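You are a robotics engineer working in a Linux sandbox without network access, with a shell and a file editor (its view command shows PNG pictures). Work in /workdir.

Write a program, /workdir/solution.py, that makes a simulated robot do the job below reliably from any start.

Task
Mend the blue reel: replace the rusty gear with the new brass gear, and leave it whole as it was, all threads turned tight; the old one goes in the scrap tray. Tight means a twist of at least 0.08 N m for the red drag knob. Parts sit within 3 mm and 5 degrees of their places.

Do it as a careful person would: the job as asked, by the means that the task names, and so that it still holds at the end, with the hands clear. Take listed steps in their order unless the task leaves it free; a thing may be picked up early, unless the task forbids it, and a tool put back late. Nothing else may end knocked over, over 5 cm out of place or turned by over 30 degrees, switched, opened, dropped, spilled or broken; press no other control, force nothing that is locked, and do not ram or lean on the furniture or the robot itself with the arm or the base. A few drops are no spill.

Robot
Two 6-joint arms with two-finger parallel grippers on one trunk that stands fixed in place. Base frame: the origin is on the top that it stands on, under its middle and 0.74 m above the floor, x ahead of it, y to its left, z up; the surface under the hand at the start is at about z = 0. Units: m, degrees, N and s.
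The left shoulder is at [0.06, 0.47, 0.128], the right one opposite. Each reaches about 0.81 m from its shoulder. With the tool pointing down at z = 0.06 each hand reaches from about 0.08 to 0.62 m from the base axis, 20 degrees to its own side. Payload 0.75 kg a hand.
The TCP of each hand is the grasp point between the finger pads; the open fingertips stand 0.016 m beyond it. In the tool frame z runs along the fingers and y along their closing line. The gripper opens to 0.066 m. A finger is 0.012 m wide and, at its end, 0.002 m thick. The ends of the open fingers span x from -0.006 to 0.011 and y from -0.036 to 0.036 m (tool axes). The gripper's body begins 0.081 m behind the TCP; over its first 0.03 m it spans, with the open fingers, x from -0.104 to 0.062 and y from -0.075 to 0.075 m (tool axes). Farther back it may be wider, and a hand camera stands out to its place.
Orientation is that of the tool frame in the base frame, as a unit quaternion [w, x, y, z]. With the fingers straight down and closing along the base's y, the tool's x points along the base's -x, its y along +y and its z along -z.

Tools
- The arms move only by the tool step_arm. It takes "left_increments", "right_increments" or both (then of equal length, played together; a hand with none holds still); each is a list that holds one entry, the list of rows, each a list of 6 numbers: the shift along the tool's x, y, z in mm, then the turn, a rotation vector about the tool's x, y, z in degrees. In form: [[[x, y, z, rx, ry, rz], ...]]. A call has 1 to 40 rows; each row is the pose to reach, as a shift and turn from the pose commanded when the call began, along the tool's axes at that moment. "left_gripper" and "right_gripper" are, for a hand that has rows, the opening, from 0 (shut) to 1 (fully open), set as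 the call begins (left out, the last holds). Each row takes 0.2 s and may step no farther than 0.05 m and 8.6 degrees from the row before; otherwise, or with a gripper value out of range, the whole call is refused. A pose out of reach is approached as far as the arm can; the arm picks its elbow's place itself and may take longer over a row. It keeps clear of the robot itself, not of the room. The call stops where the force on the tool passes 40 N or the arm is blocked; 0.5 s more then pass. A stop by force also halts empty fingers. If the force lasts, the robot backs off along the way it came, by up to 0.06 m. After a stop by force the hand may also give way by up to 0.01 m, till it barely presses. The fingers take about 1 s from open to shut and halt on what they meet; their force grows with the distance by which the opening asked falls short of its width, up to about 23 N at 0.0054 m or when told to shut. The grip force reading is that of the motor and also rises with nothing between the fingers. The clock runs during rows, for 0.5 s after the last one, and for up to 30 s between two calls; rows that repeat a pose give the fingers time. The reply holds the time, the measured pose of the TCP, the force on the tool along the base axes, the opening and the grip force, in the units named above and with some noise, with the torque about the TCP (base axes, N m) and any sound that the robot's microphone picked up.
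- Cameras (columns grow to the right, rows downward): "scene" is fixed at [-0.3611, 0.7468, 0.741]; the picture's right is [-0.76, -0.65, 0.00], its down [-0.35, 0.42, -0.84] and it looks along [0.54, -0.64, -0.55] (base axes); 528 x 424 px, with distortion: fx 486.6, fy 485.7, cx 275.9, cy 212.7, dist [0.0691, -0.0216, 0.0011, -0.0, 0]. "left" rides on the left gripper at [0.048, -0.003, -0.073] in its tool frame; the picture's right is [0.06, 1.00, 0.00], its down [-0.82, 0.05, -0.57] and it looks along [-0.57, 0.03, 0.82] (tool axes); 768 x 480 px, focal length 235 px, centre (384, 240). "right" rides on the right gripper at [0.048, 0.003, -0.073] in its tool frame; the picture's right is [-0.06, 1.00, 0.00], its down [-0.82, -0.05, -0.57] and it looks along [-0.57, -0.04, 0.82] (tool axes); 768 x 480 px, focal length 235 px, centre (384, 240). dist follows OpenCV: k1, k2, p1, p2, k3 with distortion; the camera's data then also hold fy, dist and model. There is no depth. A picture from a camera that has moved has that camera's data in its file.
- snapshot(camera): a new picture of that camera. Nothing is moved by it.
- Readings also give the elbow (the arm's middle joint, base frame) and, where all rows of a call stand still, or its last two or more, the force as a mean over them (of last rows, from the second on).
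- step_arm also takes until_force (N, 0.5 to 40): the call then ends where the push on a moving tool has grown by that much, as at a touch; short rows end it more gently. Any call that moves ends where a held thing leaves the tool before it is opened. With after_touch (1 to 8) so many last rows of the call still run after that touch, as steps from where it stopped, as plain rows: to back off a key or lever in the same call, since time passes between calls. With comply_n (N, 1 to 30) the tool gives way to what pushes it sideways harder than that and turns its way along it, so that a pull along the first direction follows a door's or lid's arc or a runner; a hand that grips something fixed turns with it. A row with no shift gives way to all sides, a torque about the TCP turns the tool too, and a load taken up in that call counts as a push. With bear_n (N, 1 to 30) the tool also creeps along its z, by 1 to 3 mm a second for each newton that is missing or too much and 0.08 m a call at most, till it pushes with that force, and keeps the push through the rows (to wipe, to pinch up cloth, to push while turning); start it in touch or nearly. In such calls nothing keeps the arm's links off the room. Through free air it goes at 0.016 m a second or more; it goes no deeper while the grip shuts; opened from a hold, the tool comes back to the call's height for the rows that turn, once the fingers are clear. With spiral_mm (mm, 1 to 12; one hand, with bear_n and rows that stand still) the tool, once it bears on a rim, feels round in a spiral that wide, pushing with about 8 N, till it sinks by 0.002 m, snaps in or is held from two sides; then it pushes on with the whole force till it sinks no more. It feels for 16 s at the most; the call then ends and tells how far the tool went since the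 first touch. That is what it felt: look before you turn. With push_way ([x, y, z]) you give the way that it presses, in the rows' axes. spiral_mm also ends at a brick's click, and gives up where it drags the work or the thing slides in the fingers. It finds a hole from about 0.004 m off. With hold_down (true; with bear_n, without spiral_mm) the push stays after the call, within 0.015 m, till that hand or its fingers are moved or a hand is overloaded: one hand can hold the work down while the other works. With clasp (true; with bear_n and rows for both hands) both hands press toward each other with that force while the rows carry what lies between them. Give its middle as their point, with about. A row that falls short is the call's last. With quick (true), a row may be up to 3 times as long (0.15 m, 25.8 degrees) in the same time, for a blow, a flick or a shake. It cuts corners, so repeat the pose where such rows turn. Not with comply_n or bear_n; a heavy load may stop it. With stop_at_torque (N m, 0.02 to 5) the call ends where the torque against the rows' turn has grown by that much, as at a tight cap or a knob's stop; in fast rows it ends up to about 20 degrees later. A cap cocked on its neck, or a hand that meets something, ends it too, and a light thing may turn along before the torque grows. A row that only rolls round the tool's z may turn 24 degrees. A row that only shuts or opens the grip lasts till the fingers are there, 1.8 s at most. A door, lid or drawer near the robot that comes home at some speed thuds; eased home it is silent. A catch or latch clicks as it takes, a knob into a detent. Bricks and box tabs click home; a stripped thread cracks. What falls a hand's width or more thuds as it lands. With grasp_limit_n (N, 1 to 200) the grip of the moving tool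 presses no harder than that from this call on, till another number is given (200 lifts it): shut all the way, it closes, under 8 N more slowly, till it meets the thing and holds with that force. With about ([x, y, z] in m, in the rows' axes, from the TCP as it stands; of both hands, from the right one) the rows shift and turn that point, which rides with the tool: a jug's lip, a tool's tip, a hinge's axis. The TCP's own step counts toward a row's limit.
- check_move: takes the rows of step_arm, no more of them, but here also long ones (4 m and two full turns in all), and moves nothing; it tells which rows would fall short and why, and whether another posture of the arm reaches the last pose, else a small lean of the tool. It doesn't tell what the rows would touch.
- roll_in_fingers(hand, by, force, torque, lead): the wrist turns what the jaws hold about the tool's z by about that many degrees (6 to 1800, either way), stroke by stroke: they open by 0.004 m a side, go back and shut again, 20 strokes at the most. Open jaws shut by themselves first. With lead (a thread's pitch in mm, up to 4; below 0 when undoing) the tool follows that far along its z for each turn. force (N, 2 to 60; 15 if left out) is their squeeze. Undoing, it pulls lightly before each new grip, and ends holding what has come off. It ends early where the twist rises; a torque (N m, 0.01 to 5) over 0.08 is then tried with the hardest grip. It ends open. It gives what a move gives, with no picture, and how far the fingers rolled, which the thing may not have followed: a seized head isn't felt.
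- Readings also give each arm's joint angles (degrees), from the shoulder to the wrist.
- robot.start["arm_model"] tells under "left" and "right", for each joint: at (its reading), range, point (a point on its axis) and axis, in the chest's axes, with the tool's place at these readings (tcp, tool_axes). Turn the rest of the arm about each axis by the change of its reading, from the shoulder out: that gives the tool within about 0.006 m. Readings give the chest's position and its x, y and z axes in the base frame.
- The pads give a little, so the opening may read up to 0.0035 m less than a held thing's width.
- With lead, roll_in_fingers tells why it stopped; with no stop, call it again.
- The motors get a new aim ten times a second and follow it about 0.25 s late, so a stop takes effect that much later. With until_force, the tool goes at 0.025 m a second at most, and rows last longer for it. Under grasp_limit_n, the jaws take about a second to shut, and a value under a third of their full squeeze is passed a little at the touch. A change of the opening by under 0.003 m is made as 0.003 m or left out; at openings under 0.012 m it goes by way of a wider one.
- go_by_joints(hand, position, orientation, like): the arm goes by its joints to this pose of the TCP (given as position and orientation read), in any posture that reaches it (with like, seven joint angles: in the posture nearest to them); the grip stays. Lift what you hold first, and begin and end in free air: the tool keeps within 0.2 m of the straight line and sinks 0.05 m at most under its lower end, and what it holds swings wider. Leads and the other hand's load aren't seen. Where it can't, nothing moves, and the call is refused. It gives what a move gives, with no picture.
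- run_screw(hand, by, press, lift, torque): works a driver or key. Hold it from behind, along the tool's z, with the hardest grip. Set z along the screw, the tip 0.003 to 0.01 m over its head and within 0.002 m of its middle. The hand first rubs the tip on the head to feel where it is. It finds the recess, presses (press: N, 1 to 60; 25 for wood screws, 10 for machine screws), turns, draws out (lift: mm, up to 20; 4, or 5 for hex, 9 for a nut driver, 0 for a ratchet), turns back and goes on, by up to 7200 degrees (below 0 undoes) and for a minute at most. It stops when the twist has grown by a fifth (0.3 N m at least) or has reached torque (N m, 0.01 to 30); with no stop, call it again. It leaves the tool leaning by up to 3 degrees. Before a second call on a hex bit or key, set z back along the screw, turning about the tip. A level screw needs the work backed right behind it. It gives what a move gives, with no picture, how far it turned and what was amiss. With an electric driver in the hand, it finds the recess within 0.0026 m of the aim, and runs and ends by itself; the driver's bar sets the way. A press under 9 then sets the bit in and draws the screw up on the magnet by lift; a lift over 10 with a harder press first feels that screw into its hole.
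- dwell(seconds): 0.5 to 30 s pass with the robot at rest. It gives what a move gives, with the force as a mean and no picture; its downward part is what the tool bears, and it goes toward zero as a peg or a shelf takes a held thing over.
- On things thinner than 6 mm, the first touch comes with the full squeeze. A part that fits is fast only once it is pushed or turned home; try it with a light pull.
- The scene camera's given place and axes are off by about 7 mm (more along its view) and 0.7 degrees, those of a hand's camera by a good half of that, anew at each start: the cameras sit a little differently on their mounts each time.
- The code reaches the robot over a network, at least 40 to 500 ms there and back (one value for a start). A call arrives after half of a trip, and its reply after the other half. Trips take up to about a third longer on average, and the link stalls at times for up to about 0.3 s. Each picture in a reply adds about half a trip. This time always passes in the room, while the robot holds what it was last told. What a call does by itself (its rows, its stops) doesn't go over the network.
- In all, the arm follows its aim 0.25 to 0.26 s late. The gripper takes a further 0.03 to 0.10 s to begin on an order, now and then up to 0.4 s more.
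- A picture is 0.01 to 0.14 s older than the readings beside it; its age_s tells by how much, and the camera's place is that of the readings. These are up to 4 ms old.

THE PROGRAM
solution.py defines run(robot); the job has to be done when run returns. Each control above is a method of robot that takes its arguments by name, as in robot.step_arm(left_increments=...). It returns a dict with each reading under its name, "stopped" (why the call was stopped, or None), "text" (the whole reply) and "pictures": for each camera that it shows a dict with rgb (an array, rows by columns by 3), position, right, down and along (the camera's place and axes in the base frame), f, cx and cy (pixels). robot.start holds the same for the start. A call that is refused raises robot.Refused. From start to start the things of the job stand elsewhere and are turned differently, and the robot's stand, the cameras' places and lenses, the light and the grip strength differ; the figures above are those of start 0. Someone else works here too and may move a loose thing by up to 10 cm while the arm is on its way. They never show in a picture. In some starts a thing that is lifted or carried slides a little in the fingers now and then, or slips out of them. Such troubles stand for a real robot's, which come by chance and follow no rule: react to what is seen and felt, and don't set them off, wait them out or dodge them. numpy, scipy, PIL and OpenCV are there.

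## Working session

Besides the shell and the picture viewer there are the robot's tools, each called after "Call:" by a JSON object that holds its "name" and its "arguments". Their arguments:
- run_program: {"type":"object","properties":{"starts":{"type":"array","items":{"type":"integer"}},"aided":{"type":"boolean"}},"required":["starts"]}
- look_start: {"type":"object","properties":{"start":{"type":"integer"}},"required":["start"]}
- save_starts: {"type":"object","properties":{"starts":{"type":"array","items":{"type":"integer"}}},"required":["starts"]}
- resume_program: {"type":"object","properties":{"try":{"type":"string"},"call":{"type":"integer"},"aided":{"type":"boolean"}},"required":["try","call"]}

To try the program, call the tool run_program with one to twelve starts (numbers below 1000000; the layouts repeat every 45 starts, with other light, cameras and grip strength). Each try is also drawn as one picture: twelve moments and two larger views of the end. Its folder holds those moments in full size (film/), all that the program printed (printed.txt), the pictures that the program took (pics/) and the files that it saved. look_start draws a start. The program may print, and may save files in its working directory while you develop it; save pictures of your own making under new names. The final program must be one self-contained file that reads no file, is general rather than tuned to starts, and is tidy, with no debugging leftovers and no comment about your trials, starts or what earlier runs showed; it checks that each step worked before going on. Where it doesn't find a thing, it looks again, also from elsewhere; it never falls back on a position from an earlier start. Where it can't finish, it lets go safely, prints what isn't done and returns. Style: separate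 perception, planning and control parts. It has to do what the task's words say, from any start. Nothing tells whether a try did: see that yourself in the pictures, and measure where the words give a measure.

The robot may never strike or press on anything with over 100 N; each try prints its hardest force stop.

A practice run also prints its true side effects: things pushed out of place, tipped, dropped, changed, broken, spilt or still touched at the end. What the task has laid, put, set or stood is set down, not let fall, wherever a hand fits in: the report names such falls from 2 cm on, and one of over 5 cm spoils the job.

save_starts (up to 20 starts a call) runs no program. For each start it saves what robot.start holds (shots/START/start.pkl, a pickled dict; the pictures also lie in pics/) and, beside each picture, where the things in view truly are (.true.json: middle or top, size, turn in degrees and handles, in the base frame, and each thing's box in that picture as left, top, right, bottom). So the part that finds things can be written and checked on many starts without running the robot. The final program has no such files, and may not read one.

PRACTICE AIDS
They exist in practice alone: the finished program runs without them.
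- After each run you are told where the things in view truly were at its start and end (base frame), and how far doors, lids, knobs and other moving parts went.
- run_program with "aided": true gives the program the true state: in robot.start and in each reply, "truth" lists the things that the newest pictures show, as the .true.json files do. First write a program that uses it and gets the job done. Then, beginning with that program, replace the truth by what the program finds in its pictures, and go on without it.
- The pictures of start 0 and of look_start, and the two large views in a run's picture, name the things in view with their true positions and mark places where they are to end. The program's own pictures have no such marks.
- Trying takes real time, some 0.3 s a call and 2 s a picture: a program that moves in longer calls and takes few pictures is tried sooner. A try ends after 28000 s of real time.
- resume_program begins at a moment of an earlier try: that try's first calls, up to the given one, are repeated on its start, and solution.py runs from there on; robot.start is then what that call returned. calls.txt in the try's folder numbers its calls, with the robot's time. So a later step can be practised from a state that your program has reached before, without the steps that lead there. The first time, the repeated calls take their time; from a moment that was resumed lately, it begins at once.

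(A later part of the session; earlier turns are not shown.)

```bash
cd /workdir; cat src/c_parts.py src/c_table.py
```

```text
# =============================================================================
# Perception: round parts, found by fitting their outlines to pictures
# =============================================================================

# Cues: weights for the logarithms of red, green and blue, and for colourfulness.
RED = np.array([0.7, -1.0, 0.3, 0.0])
YELLOW = np.array([0.3, 0.7, -1.0, 0.0])
GOLD = np.array([0.4, 0.6, -0.5, 0.0])
RUST = np.array([0.8, -0.4, -0.6, 0.0])
WARM = np.array([0.6, 0.2, -0.8, 0.0])
DARK = np.array([-1.0, -1.0, -1.0, 0.0]) / 3
GREY = np.array([0.0, 0.0, 0.0, -1.5])
STEEL = GREY - 0.6 * DARK


@dataclass
class Ring:
    """A circle on a part (mm, from its foot) across which the colour changes."""
    radius: float
    height: float
    cue: object = None      # the tint that is stronger inside than outside; None for any change
    side: int = 0           # +1 or -1 if, from above, only the half near to or far from the camera shows
    face: int = 0           # +1 or -1 if it shows only from above or from below
    thin: bool = False      # a line of that tint, not an edge
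    absent: bool = False    # it counts in favour if nothing shows there
    ragged: float = 0.0     # how far teeth stand out from the circle
    weight: float = 1.0

    def probes(self, facing, pixel, count):
        """Points inside the outline, and for each of them those outside; facing is the camera's direction."""
        spread = np.radians(75 if self.side else 180 - 180 / count)
        far = self.side * facing[2] < 0
        angles = np.arctan2(facing[1], facing[0]) + np.pi * far + np.linspace(-spread, spread, count)
        outward = np.c_[np.cos(angles), np.sin(angles), 0 * angles]
        points = (self.radius * outward + self.height * UP) * MM
        across = unit(np.cross(facing, np.cross(UP, outward)))
        across = across * np.sign((across * outward).sum(1, keepdims=True)) * pixel + outward * self.ragged * MM
        if self.thin:
            return points, [points - 1.8 * across, points + 1.8 * across]
        return points - across, [points + across]


@dataclass
class Flanks:
    """The two straight outlines of a cylinder (mm)."""
    radius: float
    low: float
    high: float
    cue: object = None
    weight: float = 1.0
    face, absent = 0, False

    def probes(self, facing, pixel, count):
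        outward = unit(np.cross(UP, facing)) * np.repeat([-1, 1], count // 2)[:, None]
        points = (self.radius * outward + np.tile(np.linspace(self.low, self.high, count // 2), 2)[:, None] * UP) * MM
        return points - outward * pixel, [points + outward * pixel]


def outline_scores(outlines, view, feet, rotations, reach, count=36):
    """How well the outlines fit a view, from 0 to 1, for each place of the foot; reach is in pixels."""
    colours = view.log_colours(0.6 * reach)
    offset = view.position - feet.mean(0)
    pixel = reach * max(offset @ -view.pose[:3, 2], 0.03) / view.focal[0]
    facing = unit(offset) @ rotations.mean(0)

    def colours_at(points):
        pixels = view.project(feet[:, None] + points @ rotations.transpose(0, 2, 1)).astype(np.float32)
        return cv2.remap(colours, pixels, None, cv2.INTER_LINEAR)

    total, outlines = 0, [outline for outline in outlines if not outline.face or outline.face * facing[2] > 0.3]
    for outline in outlines:
        inside, outsides = outline.probes(facing, pixel, count)
        changes = colours_at(inside) - np.array([colours_at(outside) for outside in outsides])
        change = np.linalg.norm(changes[..., :3], axis=-1) / 2 if outline.cue is None else changes @ outline.cue
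        change = change.min(0)
        fit = (change / (np.abs(change) + 0.25)).mean(1)
        total += outline.weight * (0.25 - fit if outline.absent else fit)
    return total / sum(outline.weight for outline in outlines) * view.contains(view.project(feet), 8)


def disc_grid(radius, step):
    steps = np.arange(-np.ceil(radius / step), np.ceil(radius / step) + 1) * step
    grid = np.stack(np.meshgrid(steps, steps, [0.0]), -1).reshape(-1, 3)
    return grid[np.linalg.norm(grid, axis=1) <= radius]


def search_outlines(outlines, views, centre, radius, witnesses):
    """The place on the level of the centre that fits best in so many of the views, and its score."""
    patch = disc_grid(0.043, 2 * MM)
    feet = (centre + disc_grid(radius + 0.03, 0.06))[:, None] + patch[np.abs(patch).max(1) < 0.031]
    scores = np.zeros((len(views),) + feet.shape[:2])
    for view, view_scores in zip(views, scores):
        for index in np.nonzero(view.contains(view.project(feet.mean(1)), -20))[0]:
            view_scores[index] = outline_scores(outlines, view, feet[index], np.eye(3)[None], 1.8, 14)
    scores = np.sort(scores, axis=0)[-witnesses:].mean(0)
    return feet.reshape(-1, 3)[scores.argmax()], scores.max()


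def fit_outlines(outlines, views, guess, radius, height_spread=0.0, tilt_spread=0.0):
    """The pose of a part whose foot is within the radius of the guessed pose, and how well it fits."""
    foot, rotation = guess[:3, 3], guess[:3, :3]

    def scores_of(steps, reach):
        tilts = Rotation.from_rotvec(np.c_[steps[:, 3:], 0 * steps[:, 3]], degrees=True).as_matrix()
        feet, rotations = foot + steps[:, :3] @ rotation.T, rotation @ tilts
        return np.mean([outline_scores(outlines, view, feet, rotations, reach) for view in views], 0), feet, rotations

    pixel = min(np.linalg.norm(view.position - foot) for view in views) / views[0].focal[0]
    grid = np.pad(disc_grid(radius, 1.5 * pixel), ((0, 0), (0, 2)))
    grid = np.concatenate([grid + [0, 0, level * height_spread, 0, 0] for level in ((-1, 0, 1) if height_spread else (0,))])
    best = grid[np.concatenate([scores_of(steps, 1.6)[0] for steps in np.array_split(grid, len(grid) // 5000 + 1)]).argmax()]
    shape = np.diag([1.5 * pixel, 1.5 * pixel, height_spread / 2, tilt_spread, tilt_spread])
    random = np.random.default_rng(0)
    for round_ in range(18 if tilt_spread else 10):
        draws = random.standard_normal((100, 5)) @ shape.T
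        steps = best + np.r_[draws, -draws]
        leaders = steps[np.argsort(-scores_of(steps, 1.6 if round_ < 3 else 1.0)[0])[:30]]
        values, axes = np.linalg.eigh((leaders - best).T @ (leaders - best) / len(leaders))
        best, shape = leaders.mean(0), axes * np.sqrt(np.maximum(values, 0)) * 1.15
    score, feet, rotations = scores_of(best[None], 1.0)
    return make_pose(rotations[0], feet[0]), score[0]


@dataclass(frozen=True, eq=False)
class Part:
    """A part of the reel. Heights count from its foot."""
    name: str
    radius: float
    height: float
    hold: float         # the height at which the pads take it when it stands
    waist: float        # and when it has fallen over
    seat: float         # how far below the shaft's tip its foot lies when fitted
    mouth: float        # the height at which its bore begins
    outlines: tuple     # those that show when it stands
    good_fit: float     # the score from which they count as seen
    all_round: tuple    # the outlines that show from any side
    fair_fit: float     # the score from which those count as seen
    reversible: bool = False

    @property
    def opening(self):
        return min(2 * self.radius + 0.018, 0.066)

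    def middle(self, pose):
        return apply(pose, self.height / 2 * UP)

    def extent(self, pose):
        """How far it reaches below and above its middle."""
        tilt = np.radians(tilt_of(pose))
        return self.height / 2 * abs(np.cos(tilt)) + self.radius * np.sin(tilt)

    def resting(self, point, floor):
        """About where its middle is if it rests in some way at a point, on a floor of that height."""
        return np.r_[point[:2], floor + (self.height / 2 + self.radius) / 2]

    @property
    def righting(self):
        """The tilt from which it still falls back onto its foot."""
        return np.degrees(np.arctan2(self.radius, self.height / 2)) - 8

    def lying(self, middle, rotation):
        return make_pose(rotation, middle - rotation[:, 2] * self.height / 2)


def drum(radius, low, high, cue, ragged=0.0):
    """The outlines of a cylinder against what lies behind it."""
    return (Ring(radius, high, cue, side=-1, ragged=ragged), Ring(radius, low, cue, side=1, ragged=ragged),
            Flanks(radius + ragged / 2, low, high, cue, weight=min((high - low) / radius, 1)))


def gear(name, radius, cue, good_fit, marks, reversible):
    return Part(name, 0.012, 0.011, 0.0075, 0.004, 0.060, 0.0,
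                (Ring(3.1, 11, DARK), Ring(radius, 8, cue, ragged=0.9, weight=1.5)), good_fit,
                drum(radius, 0, 8.5, cue, 0.9) + (Ring(2.9, 10.5, DARK, face=1), Ring(2.9, 0, DARK, face=-1)) + marks,
                0.36, reversible)


KNOB = Part('drag knob', 0.019, 0.019, 0.005, 0.0025, 0.011, 0.0,
            (Ring(18.8, 1, RED, side=1), Ring(18.8, 5, RED, side=-1)), 0.35,
            drum(18.8, 0.5, 5, RED) + (Ring(3.1, 0, DARK, face=-1, weight=0.5),), 0.3)
SPOOL = Part('spool', 0.0285, 0.052, 0.039, 0.011, 0.063, 0.022,
             (Ring(3.4, 52, DARK), Ring(28.2, 51.3, YELLOW, side=-1)), 0.3,
             (Ring(28.3, 0, YELLOW, side=1), Ring(28.2, 50, YELLOW, side=-1), Flanks(28.3, 1, 19, YELLOW),
              Ring(3.4, 52, DARK, face=1)), 0.3)
BEARING = Part('bearing', 0.0085, 0.008, 0.0065, 0.004, 0.049, 0.0,
               (Ring(3.1, 8, DARK), Ring(5.9, 8, RED, thin=True), Ring(8.5, 7.5, GREY, side=-1),
                Ring(8.5, 7.5, side=-1, weight=0.5)), 0.28,
               drum(8.5, 0.3, 7.7, STEEL)
               + tuple(ring for height, face in ((8, 1), (0, -1))
                       for ring in (Ring(3.1, height, DARK, face=face), Ring(5.9, height, RED, face=face, thin=True),
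                                    Ring(8.4, height, side=face, face=face))), 0.3, True)
HUB = (Ring(7.2, 9.5, face=1, thin=True, weight=1.5), Ring(7.2, -1, face=-1, thin=True, absent=True, weight=1.5))
RUSTY_GEAR = gear('rusty gear', 11.5, RUST, 0.25, (), True)
BRASS_GEAR = gear('brass gear', 12, GOLD, 0.4, HUB, False)


def axis_rotations(count):
    """Rotations that turn an upright axis into directions spread evenly over the sphere."""
    steps = np.arange(count)
    angles = np.c_[137.5 * steps, np.degrees(np.arccos(np.linspace(1, -1, count)))]
    return Rotation.from_euler('ZY', angles, degrees=True).as_matrix()


def fit_any_pose(part, views, centre):
    """The pose of a part that lies in any way with its middle near the centre, and how well it fits."""
    reach = 2.0 + 60 * part.radius
    step = 0.9 * reach * np.linalg.norm(views[0].position - centre) / views[0].focal[0]
    middles = np.concatenate([centre + disc_grid(0.02 + part.radius / 2, step) + level * UP
                              for level in np.arange(-2, 3) * (0.002 + part.height / 8)])
    rotations = axis_rotations(120)
    scores = sum(np.array([outline_scores(part.all_round, view, middles - rotation[:, 2] * part.height / 2,
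                                          rotation[None], reach, 12) for rotation in rotations]) for view in views)
    guesses = []
    for index in np.argsort(-scores.max(1)):
        if len(guesses) < 6 and all(rotations[index, :, 2] @ guess[:3, 2] < 0.8 for guess in guesses):
            guesses.append(part.lying(middles[scores[index].argmax()], rotations[index]))
    pose, score = max((fit_outlines(part.all_round, views, guess, step, step, 8) for guess in guesses),
                      key=lambda fit: fit[1])
    if part.reversible and tilt_of(pose) > 90:
        pose = part.lying(part.middle(pose), pose[:3, :3] @ turn('x', 180))
    return pose, score


# Outlines on the reel, counted from the shaft's tip. Each landmark is the uppermost thing when so many
# parts are fitted (the rotor's nut, a gear, the bearing, the spool, the knob), with its good fit.
SHAFT_TIP = (Flanks(2.8, -10, -2, GREY), Flanks(2.8, -10, -2), Ring(2.4, -0.7, GREY, side=-1), Ring(2.4, -0.7, side=-1))
LANDMARKS = (((Ring(5.75, -62, WARM),), 0.33),
             ((Ring(12.8, -55, WARM, ragged=0.9),), 0.42),
             ((Ring(8.8, -42.5, GREY), Ring(5.9, -42, RED, thin=True)), 0.15),
             ((Ring(28.2, -11.7, YELLOW, side=-1),), 0.27),
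             ((Ring(18.8, -10, RED, side=1), Ring(18.8, -6, RED, side=-1)), 0.35))
WHOLE = len(LANDMARKS) - 1


@dataclass
class Reel:
    """The reel as last seen."""
    count: int              # how many parts are on the shaft
    tip: np.ndarray         # the shaft's tip
    axis: np.ndarray        # the point at the tip's height over the middle of the uppermost part
    lift: float             # how far the knob stands over its seat


def read_reel(views, tip, radius):
    """What close views show of the reel, whose shaft's tip is expected within a radius; or None."""
    for count in range(WHOLE, -1, -1):
        outlines, good_fit = LANDMARKS[count]
        play = 3 * MM * (count == WHOLE)
        pose, score = fit_outlines(outlines, views, upright(tip + play * UP), radius, play)
        if score > good_fit:
            axis = np.r_[pose[:2, 3], tip[2]]
            if count == WHOLE:
                return Reel(count, axis, axis, pose[2, 3] - tip[2])
            pose, score = fit_outlines(SHAFT_TIP, views, pose, 3 * MM)
            return Reel(count, pose[:3, 3] if score > 0.22 else axis, axis, 0.0)
    return None


# =============================================================================
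# Perception: the bench, its free room and the tray
# =============================================================================

def tints(view):
    colours = view.log_colours(1.0)
    return colours[..., 0:2] - colours[..., 1:3]


def leaning_board(points):
    """The points that lie on one leaning plane, such as the leaflet's face, and its upward normal; or None."""
    points = points[(points[:, 2] > 0.015) & (np.abs(points).max(1) < 0.7)]
    if len(points) < 15:
        return None
    a, b, c = points[np.random.default_rng(0).integers(len(points), size=(3, 600))]
    normals = unit(np.cross(b - a, c - a) + [1e-12, 0, 0])
    on_plane = np.abs(normals @ points.T - (normals * a).sum(1, keepdims=True)) < 4 * MM
    on_plane &= (np.abs(np.abs(normals[:, 2:]) - 0.45) < 0.3)
    face = points[on_plane[on_plane.sum(1).argmax()]]
    if len(face) < 15:
        return None
    normal = np.linalg.svd(face - face.mean(0), full_matrices=False)[2][2]
    return face, normal * np.sign(normal[2])


@dataclass
class Tray:
    """The scrap tray as last seen."""
    middle: np.ndarray      # of its floor
    angle: float

    SIZE, FLOOR, HEIGHT, GOOD_FIT = np.array([0.12, 0.10]), 0.004, 0.022, 0.68

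    def local(self, points):
        return (points[..., :2] - self.middle[:2]) @ turn('z', self.angle)[:2, :2]

    def beyond(self, points):
        """How far the points lie outside its rim, seen from above."""
        return (np.abs(self.local(points)) - self.SIZE / 2).max(-1)


@dataclass
class Cradle:
    """The room that the reel takes in its cradle."""
    tip: np.ndarray         # the shaft's tip
    angle: float            # the direction of the reel's foot
    spool_on: bool = True

    # Boxes between two corners, in mm from the shaft's tip with x toward the foot.
    SUPPORTS = [(-66, -76, -175, 66, 76, -160),     # the cradle's plate
                (-43, -32, -160, 43, 32, -130),     # its block
                (-29, -29, -90, 29, 29, -64)]       # the rotor
    OTHERS = [(-32, -20, -130, 34, 30, -88),        # the body
              (-10, -47, -88, 10, -31, -35), (-10, 31, -88, 10, 47, -35),       # the rotor's arms
              (-49, -26, -51, -32, 26, -37), (-40, -46, -51, 0, -24, -37), (-40, 24, -51, 0, 46, -37),   # the bail
              (30, -7, -118, 86, 7, -88), (81, -10, -141, 91, 10, -56),         # the stem and the foot
              (-55, 24, -120, 8, 56, -100), (-64, 54, -121, -36, 89, -93),      # the crank
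              (-4, -4, -64, 4, 4, 1)]               # the shaft
    SPOOL = [(-29, -29, -64, 29, 29, -10), (-19, -19, -10, 19, 19, 14)]

    def boxes(self):
        return np.reshape(self.SUPPORTS + self.OTHERS + self.SPOOL * self.spool_on, (-1, 2, 3)) * MM

    def local(self, points):
        return (points - self.tip) @ turn('z', self.angle)

    def distance(self, points, floor=-1.0):
        """How far the points are from what reaches above a floor; below zero inside."""
        local, least = self.local(points), np.inf
        for low, high in self.boxes()[self.boxes()[:, 1, 2] + self.tip[2] > floor]:
            outside = np.abs(local - (low + high) / 2) - (high - low) / 2
            least = np.minimum(least, np.linalg.norm(np.maximum(outside, 0), axis=-1) + np.minimum(outside.max(-1), 0))
        return least

    def covers(self, points, margin):
        """Whether the points are over the plate, or within a margin of that."""
        return (np.abs(self.local(points)[..., :2]) < self.boxes()[0, 1, :2] + margin).all(-1)

    def floor_under(self, point, level):
        """The height of what a thing with its middle at this point would rest on."""
        local = self.local(point)
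        tops = [self.tip[2] + high[2] for _, high in self.boxes()[:len(self.SUPPORTS)]
                if (np.abs(local[:2]) < high[:2]).all() and local[2] > high[2] - 0.003]
        return max(tops + [level])


class Bench:
    """What a hand's views show of the bench. The room in front of bare wood or mat is free."""

    UNSEEN, WOOD, MAT, PLAIN, OTHER = range(5)
    BARE = (WOOD, MAT)

    def __init__(self, views, points):
        self.fingers = cv2.dilate(finger_shadow(views).astype(np.uint8), np.ones((9, 9), np.uint8)) > 0
        samples = np.concatenate([tints(view)[::6, ::6][view.rgb[::6, ::6].mean(-1) > 70] for view in views])
        self.neutral = np.zeros(2)      # the tint that grey things have in this camera
        for reach in (0.18, 0.12, 0.08, 0.08, 0.06):
            near = np.linalg.norm(samples - self.neutral, axis=1) < reach
            self.neutral = np.median(samples[near], axis=0) if near.any() else self.neutral
        self.views, self.sights = views, [(view, self.label(view)) for view in views]
        heights = points[np.abs(points[:, 2]) < 0.01, 2]
        self.level = np.median(np.r_[heights, 0.002, 0.002])
        self.board = leaning_board(points)

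    def label(self, view):
        """What each pixel shows: wood, mat, something plain grey or something else."""
        red, yellow = np.moveaxis(tints(view) - self.neutral, -1, 0)
        wood = (red > 0.1) & (red < 0.42) & (yellow > 0.08) & (yellow < 0.42) & (np.abs(yellow - red) < 0.16)
        mat = (red < -0.15) & (yellow > 0.03) & (yellow < 0.35)
        bare = cv2.morphologyEx((wood | mat).astype(np.uint8), cv2.MORPH_CLOSE, np.ones((5, 5), np.uint8))
        bare = cv2.morphologyEx(bare, cv2.MORPH_OPEN, np.ones((9, 9), np.uint8)) > 0
        plain = (np.hypot(red, yellow) < 0.2) & (view.rgb.mean(-1) > 55)
        return np.select([self.fingers, bare & (red < 0), bare, plain],
                         [self.UNSEEN, self.MAT, self.WOOD, self.PLAIN], self.OTHER).astype(np.uint8)

    def seen_at(self, points, sights=()):
        """What shows at the points in each view of the survey, or else in some further views with their labels."""
        return np.array([view.sample(labels, points) for view, labels in sights or self.sights])

    def sees_through(self, points, sights=()):
        """Whether bare bench shows behind the points."""
        return np.isin(self.seen_at(points, sights), self.BARE).any(0)

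    def solid_cells(self, columns):
        """Which points in upright columns may be filled: by what stands on the bench, and by the leaning board."""
        unseen = ~self.sees_through(columns)
        if not self.board:
            return np.logical_and.accumulate(unseen, -1), np.zeros_like(unseen)
        face, normal = self.board       # no bench shows behind the room over its face
        ahead, along = (columns - face.mean(0)) @ normal, unit(np.cross(UP, normal))
        spanned = (columns @ along > min(face @ along) - 0.025) & (columns @ along < max(face @ along) + 0.025)
        unseen &= ~(spanned & (ahead > 0.006) & (ahead[..., :1] < 0.02))
        return np.logical_and.accumulate(unseen, -1), unseen & spanned & (ahead < 0.006)

    def is_wood(self, points):
        seen = self.seen_at(points)
        return (seen == self.WOOD).sum(0) > 2 * (seen == self.MAT).sum(0)

    def find_cradle(self, tip):
        """The reel in its cradle, turned so that least of it lies where bare bench is seen."""
        shares = np.array(list(product((0.03, 0.5, 0.97), (0.03, 0.5, 0.97), (0.9,))))
        points = np.concatenate([low + shares * (high - low) for low, high in Cradle(tip, 0).boxes()])
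        return Cradle(tip, min(range(0, 360, 2), key=lambda angle: np.isin(
            self.seen_at(tip + points @ turn('z', angle).T), self.BARE).sum()))

    def find_tray(self, views, around, reach, reel):
        """A grey oblong with bare bench along three of its sides, within reach of a point; and how well it fits."""
        cell = 3 * MM
        steps = np.arange(-reach - 0.1, reach + 0.1, cell)
        grid = np.stack(np.meshgrid(around[0] + steps, around[1] + steps, self.level + Tray.HEIGHT), -1)[:, :, 0]
        seen = np.array([view.sample(self.label(view), grid) for view in views])
        greyness = np.where(np.isin(seen, self.BARE).any(0), -1, (seen == self.PLAIN).any(0)).astype(np.float32)
        offsets = np.stack(np.meshgrid(*[np.arange(-33, 34) * cell] * 2), -1)
        angles, scores = range(0, 180, 6), []
        for angle in angles:
            tray = Tray(np.zeros(3), angle)
            beyond, local = tray.beyond(offsets), tray.local(offsets) / Tray.SIZE * 2
            sides = [(beyond > 0) & (beyond < 0.015) & (way * local[..., axis] > 1) & (np.abs(local[..., 1 - axis]) < 1)
                     for axis in (0, 1) for way in (-1, 1)]
            inside, *sides = (cv2.filter2D(greyness, -1, zone / zone.sum()) for zone in [beyond < 0] + sides)
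            scores.append((inside - (np.mean(sides, 0) + np.sort(sides, 0)[2]) / 2) / 2)
        scores = np.array(scores) * (span(grid, around) < reach) * (span(grid, reel) > 0.11)
        index, *best = np.unravel_index(scores.argmax(), scores.shape)
        return Tray(np.r_[grid[tuple(best)][:2], self.level + Tray.FLOOR], angles[index]), scores.max()

    def changes(self, sight, new, known):
        """Numbered patches where something has come since an old sight; -1 on the fingers and on known things."""
        old, old_labels = sight
        pixels = np.moveaxis(np.indices(new.rgb.shape[:2])[::-1], 0, -1)
        source = old.project(new.on_level(pixels, self.level)).astype(np.float32)
        before, now = cv2.remap(old.log_colours(0.8), source, None, cv2.INTER_LINEAR), new.log_colours(0.8)
        now, near = now - np.median(now - before, axis=(0, 1)), np.ones((5, 5), np.uint8)
        changed = np.maximum(now - cv2.dilate(before, near), cv2.erode(before, near) - now).max(-1) > 0.15
        shaded = np.ptp((now - before)[..., :3], axis=-1) < 0.12
        uncovered = ~np.isin(cv2.remap(old_labels, source, None, cv2.INTER_NEAREST), self.BARE)
        changed &= ~(np.isin(self.label(new), self.BARE) & (shaded | uncovered))
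        hidden = (self.fingers | ~old.contains(source)).astype(np.uint8)
        for middle, radius, extent in known:
            rim = middle + circle(radius + 0.008)
            outline = new.project(np.r_[rim - extent * UP, rim + (extent + 0.005) * UP])
            cv2.fillConvexPoly(hidden, cv2.convexHull(outline.clip(-5000, 5000).astype(np.int32)), 1)
        changed = cv2.morphologyEx((changed & (hidden == 0)).astype(np.uint8), cv2.MORPH_CLOSE, near)
        changed = cv2.morphologyEx(changed, cv2.MORPH_OPEN, near[:3, :3])
        patches = cv2.connectedComponents(cv2.dilate(changed, near[:3, :3]))[1]
        return np.where(hidden, -1, patches).astype(np.int16)

    def new_things(self, views, known):
        """The middles of things that have come since the survey, surest first, from views that repeat its last."""
        grid = np.mgrid[-0.06:0.5:0.005, -0.7:0.62:0.005, 0.008:0.15:0.012].reshape(3, -1).T
        changes = [self.changes(sight, view, known) for sight, view in zip(self.sights[-len(views):], views)]
        hits = np.array([np.concatenate([view.sample(patches + 1, points) - 1 for points in np.array_split(grid, 8)])
                         for view, patches in zip(views, changes)])
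        middles = []
        while len(middles) < 6:
            votes = (hits > 0).sum(0) - 0.4 * (hits == 0).sum(0) - 5 * grid[:, 2]
            if votes.max() < 1.2:
                break
            witnesses = [(index, patch) for index, patch in enumerate(hits[:, votes.argmax()]) if patch > 0]
            rays = [views[index].rays(np.argwhere(changes[index] == patch).mean(0)[::-1]) for index, patch in witnesses]
            middles.append(meeting_point(np.array([views[index].position for index, _ in witnesses]), np.array(rays))[0])
            for index, patch in witnesses:
                hits[index, hits[index] == patch] = -1
        return middles
```

```bash
cd /workdir; cat src/d_plan.py src/e_hand.py
```

```text
# =============================================================================
# Planning: grasps and places with room for the hand
# =============================================================================

PAD = np.array([1.5, 0.0, 11.0]) * MM       # the point between the pads that takes a part, in the tool frame
FINGER_END = np.array([[-2.5, 0.0, 16.0], [8.5, 0.0, 16.0]]) * MM
CAMERA = np.array([48.0, 0.0, -73.0]) * MM
TRUNK_RADIUS = 0.06
HOVER = 0.06
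TIGHT_SPARE = 0.009         # by how much the fingers open wider than a part where there is little room
LEAN_RANGE = (-36, 48)      # how far the fingers can lean before the gripper's body nears the bench
FALLEN = 20                 # the tilt from which a part no longer counts as standing


class Room:
    """How far each place over the bench is from the things that stand on it."""

    CORNER, CELL, SHAPE = np.array([-0.15, -0.75, 0.008]), np.array([0.006, 0.006, 0.01]), (130, 250, 28)

    def __init__(self, bench):
        self.bench = bench
        self.floor = self.CORNER + np.moveaxis(np.indices(self.SHAPE[:2] + (1,)), 0, -1)[:, :, 0] * self.CELL
        self.heights = self.CORNER[2] + np.arange(self.SHAPE[2]) * self.CELL[2]
        self.standing, self.board = np.stack([bench.solid_cells(self.over(strip)) for strip in self.floor], 1)
        edge = np.argmin(self.standing[..., 0].mean(1) > 0.75) + 2      # behind the bench there is only the robot's trunk
        self.standing[:edge] &= self.column(np.zeros(2), TRUNK_RADIUS)[:edge, :, None]
        self.distances = None

    def over(self, floor):
        """The middles of the cells over points of the floor."""
        return floor[..., None, :] + (self.heights[:, None] - self.CORNER[2]) * UP

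    def carve(self, views):
        """Free what further views see through, and what is over that."""
        for view in views:
            sights = [(view, self.bench.label(view))]
            self.standing &= ~np.array([self.bench.sees_through(self.over(strip), sights) for strip in self.floor])
        self.standing = np.logical_and.accumulate(self.standing, 2)

    def column(self, point, radius):
        return span(self.floor, point) < radius

    def update(self, cradle, tray, taken, freed=None):
        """Work out the distances with upright cylinders (middle, radius, extent) added, and one left out with its floor."""
        solid, floor = self.standing.copy(), -1.0
        solid[cradle.covers(self.floor, 0.025)] = False
        if freed:
            middle, radius, extent = freed
            solid[self.column(middle, radius + 0.01)] = False
            floor = middle[2] - extent + 0.005
        if tray:
            beyond = tray.beyond(self.floor)
            solid[beyond < 0.018] = False
            solid[np.abs(beyond) < 0.004] = self.heights < Tray.HEIGHT
        for middle, radius, extent in taken:
            solid[self.column(middle, radius + 0.002)] |= self.heights < middle[2] + extent
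        solid |= self.board
        outside, inside = (np.float32(distance_transform_edt(cells, sampling=self.CELL)) for cells in (~solid, solid))
        self.distances = outside - inside + np.float32(self.CELL[0] * (solid - 0.5))
        near = self.column(cradle.tip, 0.2)
        self.distances[near] = np.minimum(self.distances[near], cradle.distance(self.over(self.floor[near]), floor))

    def clearance(self, points):
        """The least distance of a cloud of points, or of each of several, from anything; below zero inside."""
        cells = np.moveaxis((points - self.CORNER) / self.CELL, -1, 0)
        above = np.maximum(cells[2] - self.SHAPE[2] + 1, 0) * self.CELL[2]
        return (map_coordinates(self.distances, cells, order=1, mode='nearest') + above).min(-1)


def hand_hull(gap, step=0.024):
    """Points about a step apart on the fingers, the camera, the gripper's body and the wrist, in the tool frame."""
    def spaced(first, last):
        return np.linspace(first, last, round((last - first) / step) + 1)

    fingers = [[x, side * (gap / 2 + thickness), 0.016 - depth] for depth in spaced(0, 0.12) * 0.65 for side in (-1, 1)
               for x in (-0.004 - 0.17 * depth, 0.009 + 0.17 * depth) for thickness in (0.002, 0.003 + 0.45 * depth)]
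    camera = [[x, y, -0.074 + 0.6 * (x - 0.048)] for x in spaced(0.03, 0.068) for y in spaced(-0.023, 0.023)]
    body = [[x, y, z] for x in spaced(-0.104, 0.062) for y in spaced(-0.075, 0.075)
            for z in (-0.081, -0.115) if z > -0.1 or abs(y) > 0.07 or x < -0.1 or x > 0.06]
    return np.concatenate([fingers, camera, body] + [circle(0.06) - back * UP for back in (0.145, 0.18, 0.215)])


def way_in(pose, hull, back):
    """The points of a hull as it comes down from above to a pose, for the last part along the fingers."""
    poses = [drawn_back(pose, way) for way in np.arange(0, back + MM, 0.02)]
    return np.concatenate([apply(one, hull) for one in poses + [raised(poses[-1], up) for up in (0.03, 0.06, 0.1)]])


def over_bench(pose, level):
    """The tool pose, raised if need be to keep the ends of the fingers over a level."""
    return raised(pose, max(level - apply(pose, FINGER_END)[:, 2].min(), 0))


def grasp_pose(part, pose, heading, lean):
    """The tool pose that holds a part which lies at this pose."""
    rotation = pointing_down(np.zeros(3), heading, -lean)[:3, :3]
    point = apply(pose, (part.hold if tilt_of(pose) < FALLEN else part.waist) * UP)
    return over_bench(make_pose(rotation, point - rotation @ PAD), part.middle(pose)[2] - part.extent(pose))


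def choose_grasp(hand, room, part, pose, wanted, failed=()):
    """The heading and lean of a grasp with room, or None. At best the part then stands at the wanted lean."""
    hull, bearing, options = hand_hull(2 * part.radius + TIGHT_SPARE, 0.012), hand.bearing(pose[:3, 3]), []
    for spin in np.arange(-160, 161, 10 if tilt_of(pose) < FALLEN else 4):
        askew = abs(pose[:3, 2] @ turn('z', bearing + spin)[:, 1]) * (tilt_of(pose) > FALLEN)
        for lean in {wanted, 0, -18, 24, -27, 36, *LEAN_RANGE} if askew < 0.45 else ():
            grasp = grasp_pose(part, pose, bearing + spin, lean)
            clearance = room.clearance(way_in(grasp, hull, HOVER))
            standing_lean = lean + pitch_of(pose, bearing + spin)
            left_over = abs(standing_lean - np.clip(standing_lean, *LEAN_RANGE))
            failures = sum(np.linalg.norm(difference(grasp, other)) < 35 for other in failed)
            merit = (min(clearance, 0.025) + 4 * min(clearance, 0.006) - 6e-5 * abs(spin) - 1e-4 * abs(lean)
                     - 0.05 * askew - 0.001 * left_over - 0.022 * (abs(standing_lean - wanted) > 1)
                     - 0.1 * (askew > 0.2) - 0.03 * failures)
            options += [(merit, bearing + spin, lean)] * bool(clearance > -0.0005)
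    for _, heading, lean in sorted(options, reverse=True):
        if hand.can_go_down_to(grasp_pose(part, pose, heading, lean)):
            return heading, lean
    return None


def choose_opening(room, part, grasp):
    """How wide to open the fingers for a grasp."""
    tight = 2 * part.radius + TIGHT_SPARE
    return min(tight + 2 * max(room.clearance(way_in(grasp, hand_hull(tight, 0.012), HOVER)) - 0.002, 0), part.opening)


def choose_place(hand, room, part, leans, failed=()):
    """A foot for the part on bare wood near the hand, and a heading with room for these leans; or None."""
    shoulder = np.r_[hand.chain.shoulder[:2], room.bench.level]
    feet = shoulder + disc_grid(0.46, 0.012)
    feet = feet[(feet[:, 0] > 0.04) & (feet[:, 0] < 0.42) & (span(feet, shoulder) > 0.19)]
    for pose in failed:
        feet = feet[span(feet, pose[:3, 3]) > 0.08]
    feet = feet[room.bench.is_wood(feet[:, None] + circle(part.radius + 0.012)).all(1)]
    own_room = room.clearance(feet[:, None] + circle(part.radius))
    feet, own_room = feet[own_room > 0.008], own_room[own_room > 0.008]
    bearings, options = np.array([hand.bearing(foot) for foot in feet]), []
    for heading in range(-180, 180, 15):
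        hull = np.concatenate([apply(grasp_pose(part, np.eye(4), heading, lean), hand_hull(part.opening)) for lean in leans])
        clearance = np.minimum(room.clearance(feet[:, None] + hull), own_room)
        spin = np.abs((heading - bearings + 180) % 360 - 180)
        toward_shoulder = np.max([lean * np.cos(np.radians(spin)) for lean in leans], 0)
        usable = (clearance > 0.004) & (spin < 150) & (span(feet, shoulder) > 0.19 + 0.0018 * toward_shoulder)
        merit = (np.minimum(clearance, 0.022) + 0.3 * np.minimum(own_room, 0.045) - 4e-5 * spin
                 - 0.02 * span(feet, hand.position))
        options += [(merit[k], heading, feet[k]) for k in np.nonzero(usable)[0]]
    for _, heading, foot in sorted(options, key=lambda option: -option[0])[:1500]:
        if all(hand.can_go_down_to(grasp_pose(part, upright(foot), heading, lean)) for lean in leans):
            return foot, heading
    return None


def righting_leans(part, standing_lean, wanted):
    """Pairs of leans at which to set a held part down and to take it anew; those that right it soonest come first."""
    leans = [np.clip(standing_lean, *np.multiply(LEAN_RANGE, share)) for share in (1, 0.75, 0.5, 0)]
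    other_way = LEAN_RANGE[0] if standing_lean > 0 else LEAN_RANGE[1]
    pairs = [(lean, wanted) for lean in leans if abs(standing_lean - lean) < part.righting]
    pairs += [(lean, other_way * share) for share in (1, 0.75, 0) for lean in leans]
    return list(dict.fromkeys(pairs))


def choose_orbit(hand, room, top):
    """Up to four poses with room from which what lies under a point is seen closely and from different sides."""
    hull, options, chosen = hand_hull(hand.FULL_GAP), [], []
    for lean, sway, spin, aside, back in product((0, 20, -20), (0, 20, -20), range(-150, 151, 30), (0.028, 0.0),
                                                 (0.045, 0.07, 0.1, 0.14)):
        pose = hand.over(top, lean, spin, sway) @ upright([aside, 0, -back])
        sight = apply(pose, CAMERA) - top
        if room.clearance(way_in(pose, hull, 0)) > 0.012:
            slant = np.degrees(np.arccos(unit(sight)[2]))
            blocked = room.clearance(top + np.linspace(0.15, 1, 12)[:, None] * sight) < 0
            cost = 200 * back + 0.3 * abs(slant - 30) + 25 * blocked + 0.05 * np.hypot(lean, sway)
            options.append((pose, unit(sight), cost))

    def merit(option):
        apart = [np.degrees(np.arccos(min(option[1] @ other[1], 1))) for other in chosen]
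        return min(apart + [40]) - option[2]

    def usable(pose):
        return hand.can_go_to(pose) and not hand.is_stretched(pose) and choose_height(hand, room, pose)[1] > 0

    while options and len(chosen) < 4:
        options.sort(key=merit)
        while options and not usable(options[-1][0]):
            options.pop()
        chosen += options[-1:]
        del options[-1:]
    return [pose for pose, _, _ in chosen]


def choose_height(hand, room, pose, load=np.zeros((0, 3))):
    """How high to cross over to a pose, and the room that there is then; the load's points are in the tool frame."""
    hull, options = np.r_[hand_hull(hand.FULL_GAP), load], []
    for height in hand.TRAVEL_HEIGHT + np.array([0, 0.025, 0.05]):
        poses = [hand.model.tool(joints) for joints in hand.route(pose, height)]
        across = [room.clearance(apply(one, hull)) for one in poses if one[2, 3] > height - 0.005]
        options.append((height, min(across, default=1.0)))
        if options[-1][1] > 0.008:
            break
    return max(options, key=lambda option: option[1])


def choose_viewpoints(hand, room, grasp):
    """Poses over a grasp from which the part is seen from two sides and, last, from the middle."""
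    hull = hand_hull(hand.FULL_GAP)
    middle = max((raised(grasp, HOVER + extra) for extra in (0, 0.02, 0.04, 0.07, 0.1)),
                 key=lambda pose: min(room.clearance(apply(pose, hull)), 0.002))
    enough = min(room.clearance(apply(middle, hull)), 0.01)
    poses = [upright(turn('z', heading_of(grasp) + angle) @ [0.042, 0, 0.015]) @ middle
             for angle in (90, -90, 135, -135, 45, -45, 180, 0)]
    poses = [pose for pose in poses if room.clearance(apply(pose, hull)) >= enough and hand.can_go_to(pose)]
    if not poses:
        return [raised(middle, 0.05), middle]
    farthest = max(poses, key=lambda pose: np.linalg.norm(pose[:3, 3] - poses[0][:3, 3]))
    return [poses[0], farthest, middle]


# =============================================================================
# Control: one arm with its gripper and camera
# =============================================================================

WAIST, SHOULDER, ELBOW, FOREARM, WRIST, ROLL = range(6)


def eased(count):
    """Parts of a way, one for each row, that start and end gently."""
    parts = np.arange(1, count + 1) / count
    return parts - 0.7 * np.sin(2 * np.pi * parts) / (2 * np.pi)


class Hand:
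    """Moves an arm to true poses, making up for the friction of its joints."""

    FULL_GAP = 0.066
    TRAVEL_HEIGHT = 0.25

    def __init__(self, robot, side):
        self.robot, self.side = robot, side
        self.chain = Chain(robot.start, side)
        self.mirror = np.sign(self.chain.axes[WAIST, 2])
        self.model = ArmModel(self.chain)
        self.note(robot.start)
        self.aim = self.chain.pose(self.joints)     # the pose last commanded, in the motors' terms
        self.aim_known = False
        self.shut = False       # whether the fingers were last told to shut

    def note(self, reply):
        w, x, y, z = reply[self.side + '_orientation']
        read = make_pose(Rotation.from_quat([x, y, z, w]).as_matrix(), reply[self.side + '_position'])
        self.joints = self.chain.refine(np.array(reply[self.side + '_joint angles'])[self.chain.moving], read)
        self.gap = reply[self.side + '_finger_gap']
        self.reply = reply

    @property
    def pose(self):
        return self.model.tool(self.joints)

    @property
    def position(self):
        return self.pose[:3, 3]

    @property
    def twist(self):
        """The torque (N m) with which the tool turns clockwise, as seen from above."""
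        return -np.array(self.reply[self.side + '_ft_torque']) @ self.pose[:3, 2]

    def look(self):
        picture = self.robot.snapshot(camera=self.side)['pictures'][self.side]
        return View(picture, self.joints).correct(self.model)

    # ---- kinematics

    def bearing(self, point):
        """The heading at which the wrist stands straight over this point."""
        offset = np.asarray(point)[:2] - self.chain.shoulder[:2]
        return np.degrees(np.arctan2(offset[1], offset[0]))

    def over(self, position, lean=0.0, spin=0.0, sway=0.0):
        """The pose at this position with the fingers leaning away from the shoulder, then spun about themselves."""
        return pointing_down(position, self.bearing(position), -lean, sway) @ pose_of([0, 0, 0, 0, 0, spin])

    def solve(self, pose):
        """The joint angles of the usual posture for a pose, or None."""
        bearing = self.bearing(pose[:3, 3])
        spin = (bearing - heading_of(pose) + 180) % 360 - 180
        joints = self.model.joints_for(pose, np.array([self.mirror * bearing, 10, 90, 0, 75, self.mirror * spin]))
        if joints is None or (np.minimum(joints - self.chain.limits[:, 0], self.chain.limits[:, 1] - joints) < 3).any():
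            return None
        return joints if abs(joints[FOREARM]) < 70 and joints[ELBOW] > 25 else None

    def can_reach(self, pose):
        return self.solve(pose) is not None

    def is_stretched(self, pose):
        """Whether the elbow is so straight at a pose in reach that its friction reads as a large force."""
        return self.solve(pose)[ELBOW] < 45

    def can_go_to(self, pose):
        """Whether the pose is in reach and the way there keeps clear of the robot itself."""
        if not self.can_reach(pose):
            return False
        try:
            rows = self.rows_for([self.aim_for(joints) for joints in self.route(pose)[::-3][::-1]])
            return 'fall short' not in self.robot.check_move(**{self.side + '_increments': [rows]})['text']
        except (Trouble, self.robot.Refused):
            return False

    def can_go_down_to(self, grasp):
        """Whether a grasp can be made from above, with some room to spare toward the shoulder."""
        postures = [self.solve(pose) for pose in (grasp, raised(grasp, HOVER), drawn_back(grasp, HOVER))]
        if any(joints is None for joints in postures):
            return False
        bends = np.array(postures)[:, WRIST]     # the arm loses its way where the wrist stands straight
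        nearer = upright(turn('z', self.bearing(grasp[:3, 3])) @ [-0.008, 0, 0]) @ grasp
        return (bends.min() > 6 or bends.max() < -6) and self.can_go_to(nearer)

    def solve_leaning(self, pose):
        """Joint angles for a pose, with the fingers leaning more or less if it cannot be reached as it is."""
        across = turn('z', self.bearing(pose[:3, 3]))[:, 1]
        for lean in (0, 8, -8, 16, -16, 24, -24, 32, -32, 42, -42, 55):
            joints = self.solve(displaced(pose, np.r_[0, 0, 0, across * lean]))
            if joints is not None:
                return joints
        raise Trouble(f'the {self.side} hand cannot reach {pose[:3, 3].round(3)}')

    def line(self, start, end, pace, guess):
        """Joint angles along a straight line; pace is the mean way a row."""
        step, path = difference(end, start), [guess]
        for part in eased(int(np.ceil(max(np.linalg.norm(step[:3]) * MM / pace, np.linalg.norm(step[3:]) / 4.5))) + 1):
            path.append(self.model.joints_for(displaced(start, step * part), path[-1]))
            if path[-1] is None:
                raise Trouble(f'the {self.side} hand cannot go straight to {end[:3, 3].round(3)}')
        return path[1:]

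    def sweep(self, waypoints):
        """Joint angles that pass evenly from one waypoint to the next."""
        places = np.array([self.chain.pose(joints)[:3, 3] for joints in waypoints])
        rows = np.maximum(np.linalg.norm(np.diff(places, axis=0), axis=1) / 0.027,
                          np.abs(np.diff(waypoints, axis=0)).max(1) / 5.5)
        marks = np.r_[0, np.cumsum(rows + 1e-6)]
        at = eased(int(np.ceil(marks[-1])) + 1) * marks[-1]
        return list(np.transpose([np.interp(at, marks, angles) for angles in np.transpose(waypoints)]))

    def column(self, pose, height):
        """Joint angles at steps straight over a pose, up to a height."""
        rise = height - pose[2, 3]
        count = int(np.ceil(rise / 0.04)) if rise > 2 * MM else 0
        return [self.solve_leaning(raised(pose, rise * step / count)) for step in range(1, count + 1)]

    def route(self, pose, height=TRAVEL_HEIGHT):
        """Joint angles that go up, across at a height that clears everything, and down to a pose."""
        up = [self.joints] + self.column(self.pose, height)
        down = self.column(pose, height)[::-1] + [self.solve_leaning(pose)]
        return [joints for leg in (up, [up[-1], down[0]], down) if len(leg) > 1 for joints in self.sweep(leg)]

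    def arc_to(self, carried, target, free):
        """The joint angles that bring a point riding with the tool onto the target, by the free joints alone."""
        joints = self.joints.copy()
        for _ in range(4):
            pose, jacobian = self.chain.pose_and_jacobian(joints + self.model.offsets)
            point = apply(pose, carried)
            slopes = jacobian[:3] + np.radians(np.cross(jacobian[3:].T, point - pose[:3, 3])).T / MM
            joints[free] += np.linalg.lstsq(slopes[:, free], (target - point) / MM, rcond=None)[0]
        return joints

    # ---- commands

    def aim_for(self, joints, way=0.0):
        """The aim that leaves the joints at these angles; way is +1, -1 or 0 as each rises, sinks or rests."""
        lever = np.radians(np.linalg.norm((self.chain.pose(joints)[:3, 3] - self.chain.shoulder)[:2])) / MM
        rising = np.array([-0.18, 0.105 * lever - 0.62, -0.13, -0.18, -0.22, -0.20])
        sinking = np.array([0.16, 0.27 * lever + 0.30, 0.82, 0.17, 0.25, 0.22])
        return self.chain.pose(joints - (rising + sinking) / 2 - way * (rising - sinking) / 2)

    def anchor(self):
        """Command a whole pose in free air, so that later rows count from a known one."""
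        aim = self.aim_for(self.joints)
        x, y, z, w = Rotation.from_matrix(aim[:3, :3]).as_quat()
        try:
            self.note(self.robot.go_by_joints(hand=self.side, position=aim[:3, 3].tolist(), orientation=[w, x, y, z],
                                              like=self.reply[self.side + '_joint angles']))
        except self.robot.Refused:
            return
        self.aim, self.aim_known = aim, True

    def rows_for(self, aims):
        """The aims as rows, whose turns go on counting beyond half a turn."""
        rows = [np.zeros(6)]
        for aim in aims:
            row = step_of(inv(self.aim) @ aim)
            other_way = np.r_[row[:3], row[3:] - 360 * unit(row[3:] + 1e-9)]
            rows.append(min(row, other_way, key=lambda option: np.linalg.norm(option - rows[-1])))
        return [row.tolist() for row in rows[1:]]

    def send(self, aims, gap=None, **options):
        """Play the aims as rows, split as the robot demands; returns whether a stop that was asked for came."""
        rows, last = [], self.aim
        for aim in aims:
            step = step_of(inv(last) @ aim)
            longest_turn = 23.6 if np.abs(step[:5]).max() < 1e-6 else 8.4
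            parts = int(np.ceil(max(np.linalg.norm(step[:3]) / 48, np.linalg.norm(step[3:]) / longest_turn, 1)))
            rows += [last @ pose_of(step * part / parts) for part in range(1, parts + 1)]
            last = aim
        if gap is not None:
            options[self.side + '_gripper'], self.shut = float(np.clip(gap / self.FULL_GAP, 0, 1)), gap == 0
        for first in range(0, len(rows), 40):
            batch = rows[first:first + 40]
            options[self.side + '_increments'] = [[step_of(inv(self.aim) @ aim).tolist() for aim in batch]]
            try:
                self.note(self.robot.step_arm(**options))
            except self.robot.Refused as refusal:
                raise Trouble(f'a move of the {self.side} arm was refused: {refusal}') from refusal
            self.aim = batch[-1]
            if self.reply['stopped']:
                self.aim, self.aim_known = self.aim_for(self.joints), False
                if 'stop_at_torque' in options and 'torque' in self.reply['stopped']:
                    return True
                raise Trouble(f"the {self.side} arm was stopped: {self.reply['stopped']}")
        return False

    def play(self, path, **options):
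        """Follow joint angles, leading each moving joint by its lag; a joint with next to no way rests."""
        aims, reached, way = [], self.joints, np.zeros(6)
        for joints in path:
            moving = (np.abs(joints - reached) > 0.08) | ((joints - reached) * way > 0)
            way = np.where(moving, np.sign(joints - reached), way)
            reached = np.where(moving, joints, reached)
            aims.append(self.aim_for(reached, way))
        self.send(aims, **options)

    def move(self, *poses, pace=0.022, **options):
        """Go through the poses in straight lines."""
        path, start = [], self.pose
        for pose in poses:
            path += self.line(start, pose, pace, path[-1] if path else self.joints)
            start = pose
        self.play(path, **options)

    def feel_way(self, pose):
        """Go straight to a pose by short stages, so that little is pressed or pushed; returns whether the way was free."""
        start, step = self.pose, difference(pose, self.pose)
        for part in np.linspace(0, 1, int(np.linalg.norm(step[:3]) / 22) + 2)[1:]:
            self.move(displaced(start, step * part), pace=0.01)
            if np.linalg.norm(displaced(start, step * part)[:3, 3] - self.position) > 7 * MM:
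                return False
        return True

    def rise(self, height=TRAVEL_HEIGHT, back=0.0):
        """Go up to a height, after drawing back so far along the fingers."""
        start = drawn_back(self.pose, back)
        waypoints = ([self.solve_leaning(start)] if back else []) + self.column(start, height)
        if waypoints:
            self.play(self.sweep([self.joints] + waypoints))

    def travel(self, pose, height=TRAVEL_HEIGHT, **options):
        """Go by the route to a pose in free air."""
        if not self.aim_known:
            self.rise(height)
            self.anchor()
        route = self.route(pose, height)
        self.play(route, **options)
        if np.linalg.norm(self.model.tool(route[-1])[:3, 3] - self.position) > 4 * MM:
            self.anchor()

    def reach(self, pose, tolerance, **options):
        """Come down to a pose within a sideways tolerance; after a miss, come down again with it allowed for."""
        goal = pose
        self.move(goal, pace=0.012, **options)
        for attempt in range(3):
            miss = difference(pose, self.pose)[:3]
            if np.linalg.norm(miss[:2]) * MM < tolerance and (-2.8 if attempt else -1.4) < miss[2] < 2:
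                return
            if np.linalg.norm(miss) > 6 or (attempt and miss[2] < -2.8):
                raise Trouble(f'something is in the way of the {self.side} hand')
            goal = displaced(goal, np.r_[0.8 * miss, 0, 0, 0])
            self.move(raised(goal, 0.014), goal, pace=0.007)

    def relax(self):
        """Stop pressing and creeping."""
        self.send([self.aim_for(self.joints)] * 2)

    def settle(self):
        """Let the fingers come to rest, as they do after a part has slipped out."""
        self.note(self.robot.dwell(seconds=1.0))

    def set_gap(self, gap, relax=False):
        """Open or shut the fingers while the arm rests."""
        self.send([self.aim_for(self.joints) if relax else self.aim] * 3, gap=gap)

    def roll_by(self, angle, step=23.5, **options):
        """Turn the wrist alone, clockwise as seen from above; returns whether a stop that was asked for came."""
        angles = np.linspace(0, angle, int(np.ceil(abs(angle) / step)) + 2)[1:]
        return self.send([self.aim @ pose_of([0, 0, 0, 0, 0, a]) for a in angles], **options)

    def roll_to(self, angle, **options):
        return self.roll_by(angle - self.mirror * self.joints[ROLL], **options)

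    def line_up(self, carried, target, tolerance=0.45 * MM):
        """Set waist and wrist so that the shoulder alone lowers a carried point onto the target.

        Joints stick and then jump, so each setting is made with a run-up and is checked by the readings."""
        run_up, lever = np.array([0.9, 0, 0, 0, -1.6, 0]), np.array([7.5, 0, 0, 0, 3.7, 0]) * MM
        trim = np.zeros(6)
        for attempt in range(8):
            wanted = self.arc_to(carried, target, [WAIST, SHOULDER, WRIST])
            amiss = np.abs((self.joints - wanted) * lever) > tolerance * (1 + 0.15 * max(attempt - 3, 0))
            if not amiss.any():
                return
            goal, way = np.where(amiss, wanted + trim, self.joints), np.sign(run_up) * amiss
            self.send([self.aim_for(goal - run_up * amiss, -way)] * 2
                      + [self.aim_for(goal - run_up * amiss * left, way) for left in (0.55, 0.2, 0.05, 0)])
            trim -= 0.6 * np.clip(self.joints - wanted, -0.5, 0.5) * amiss

    def dip(self, carried, target):
        """Lower a carried point toward the target by the shoulder alone; returns the height that it gets to."""
        self.play(np.linspace(self.joints, self.arc_to(carried, target, [SHOULDER]), 6)[1:])
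        return apply(self.pose, carried)[2]
```

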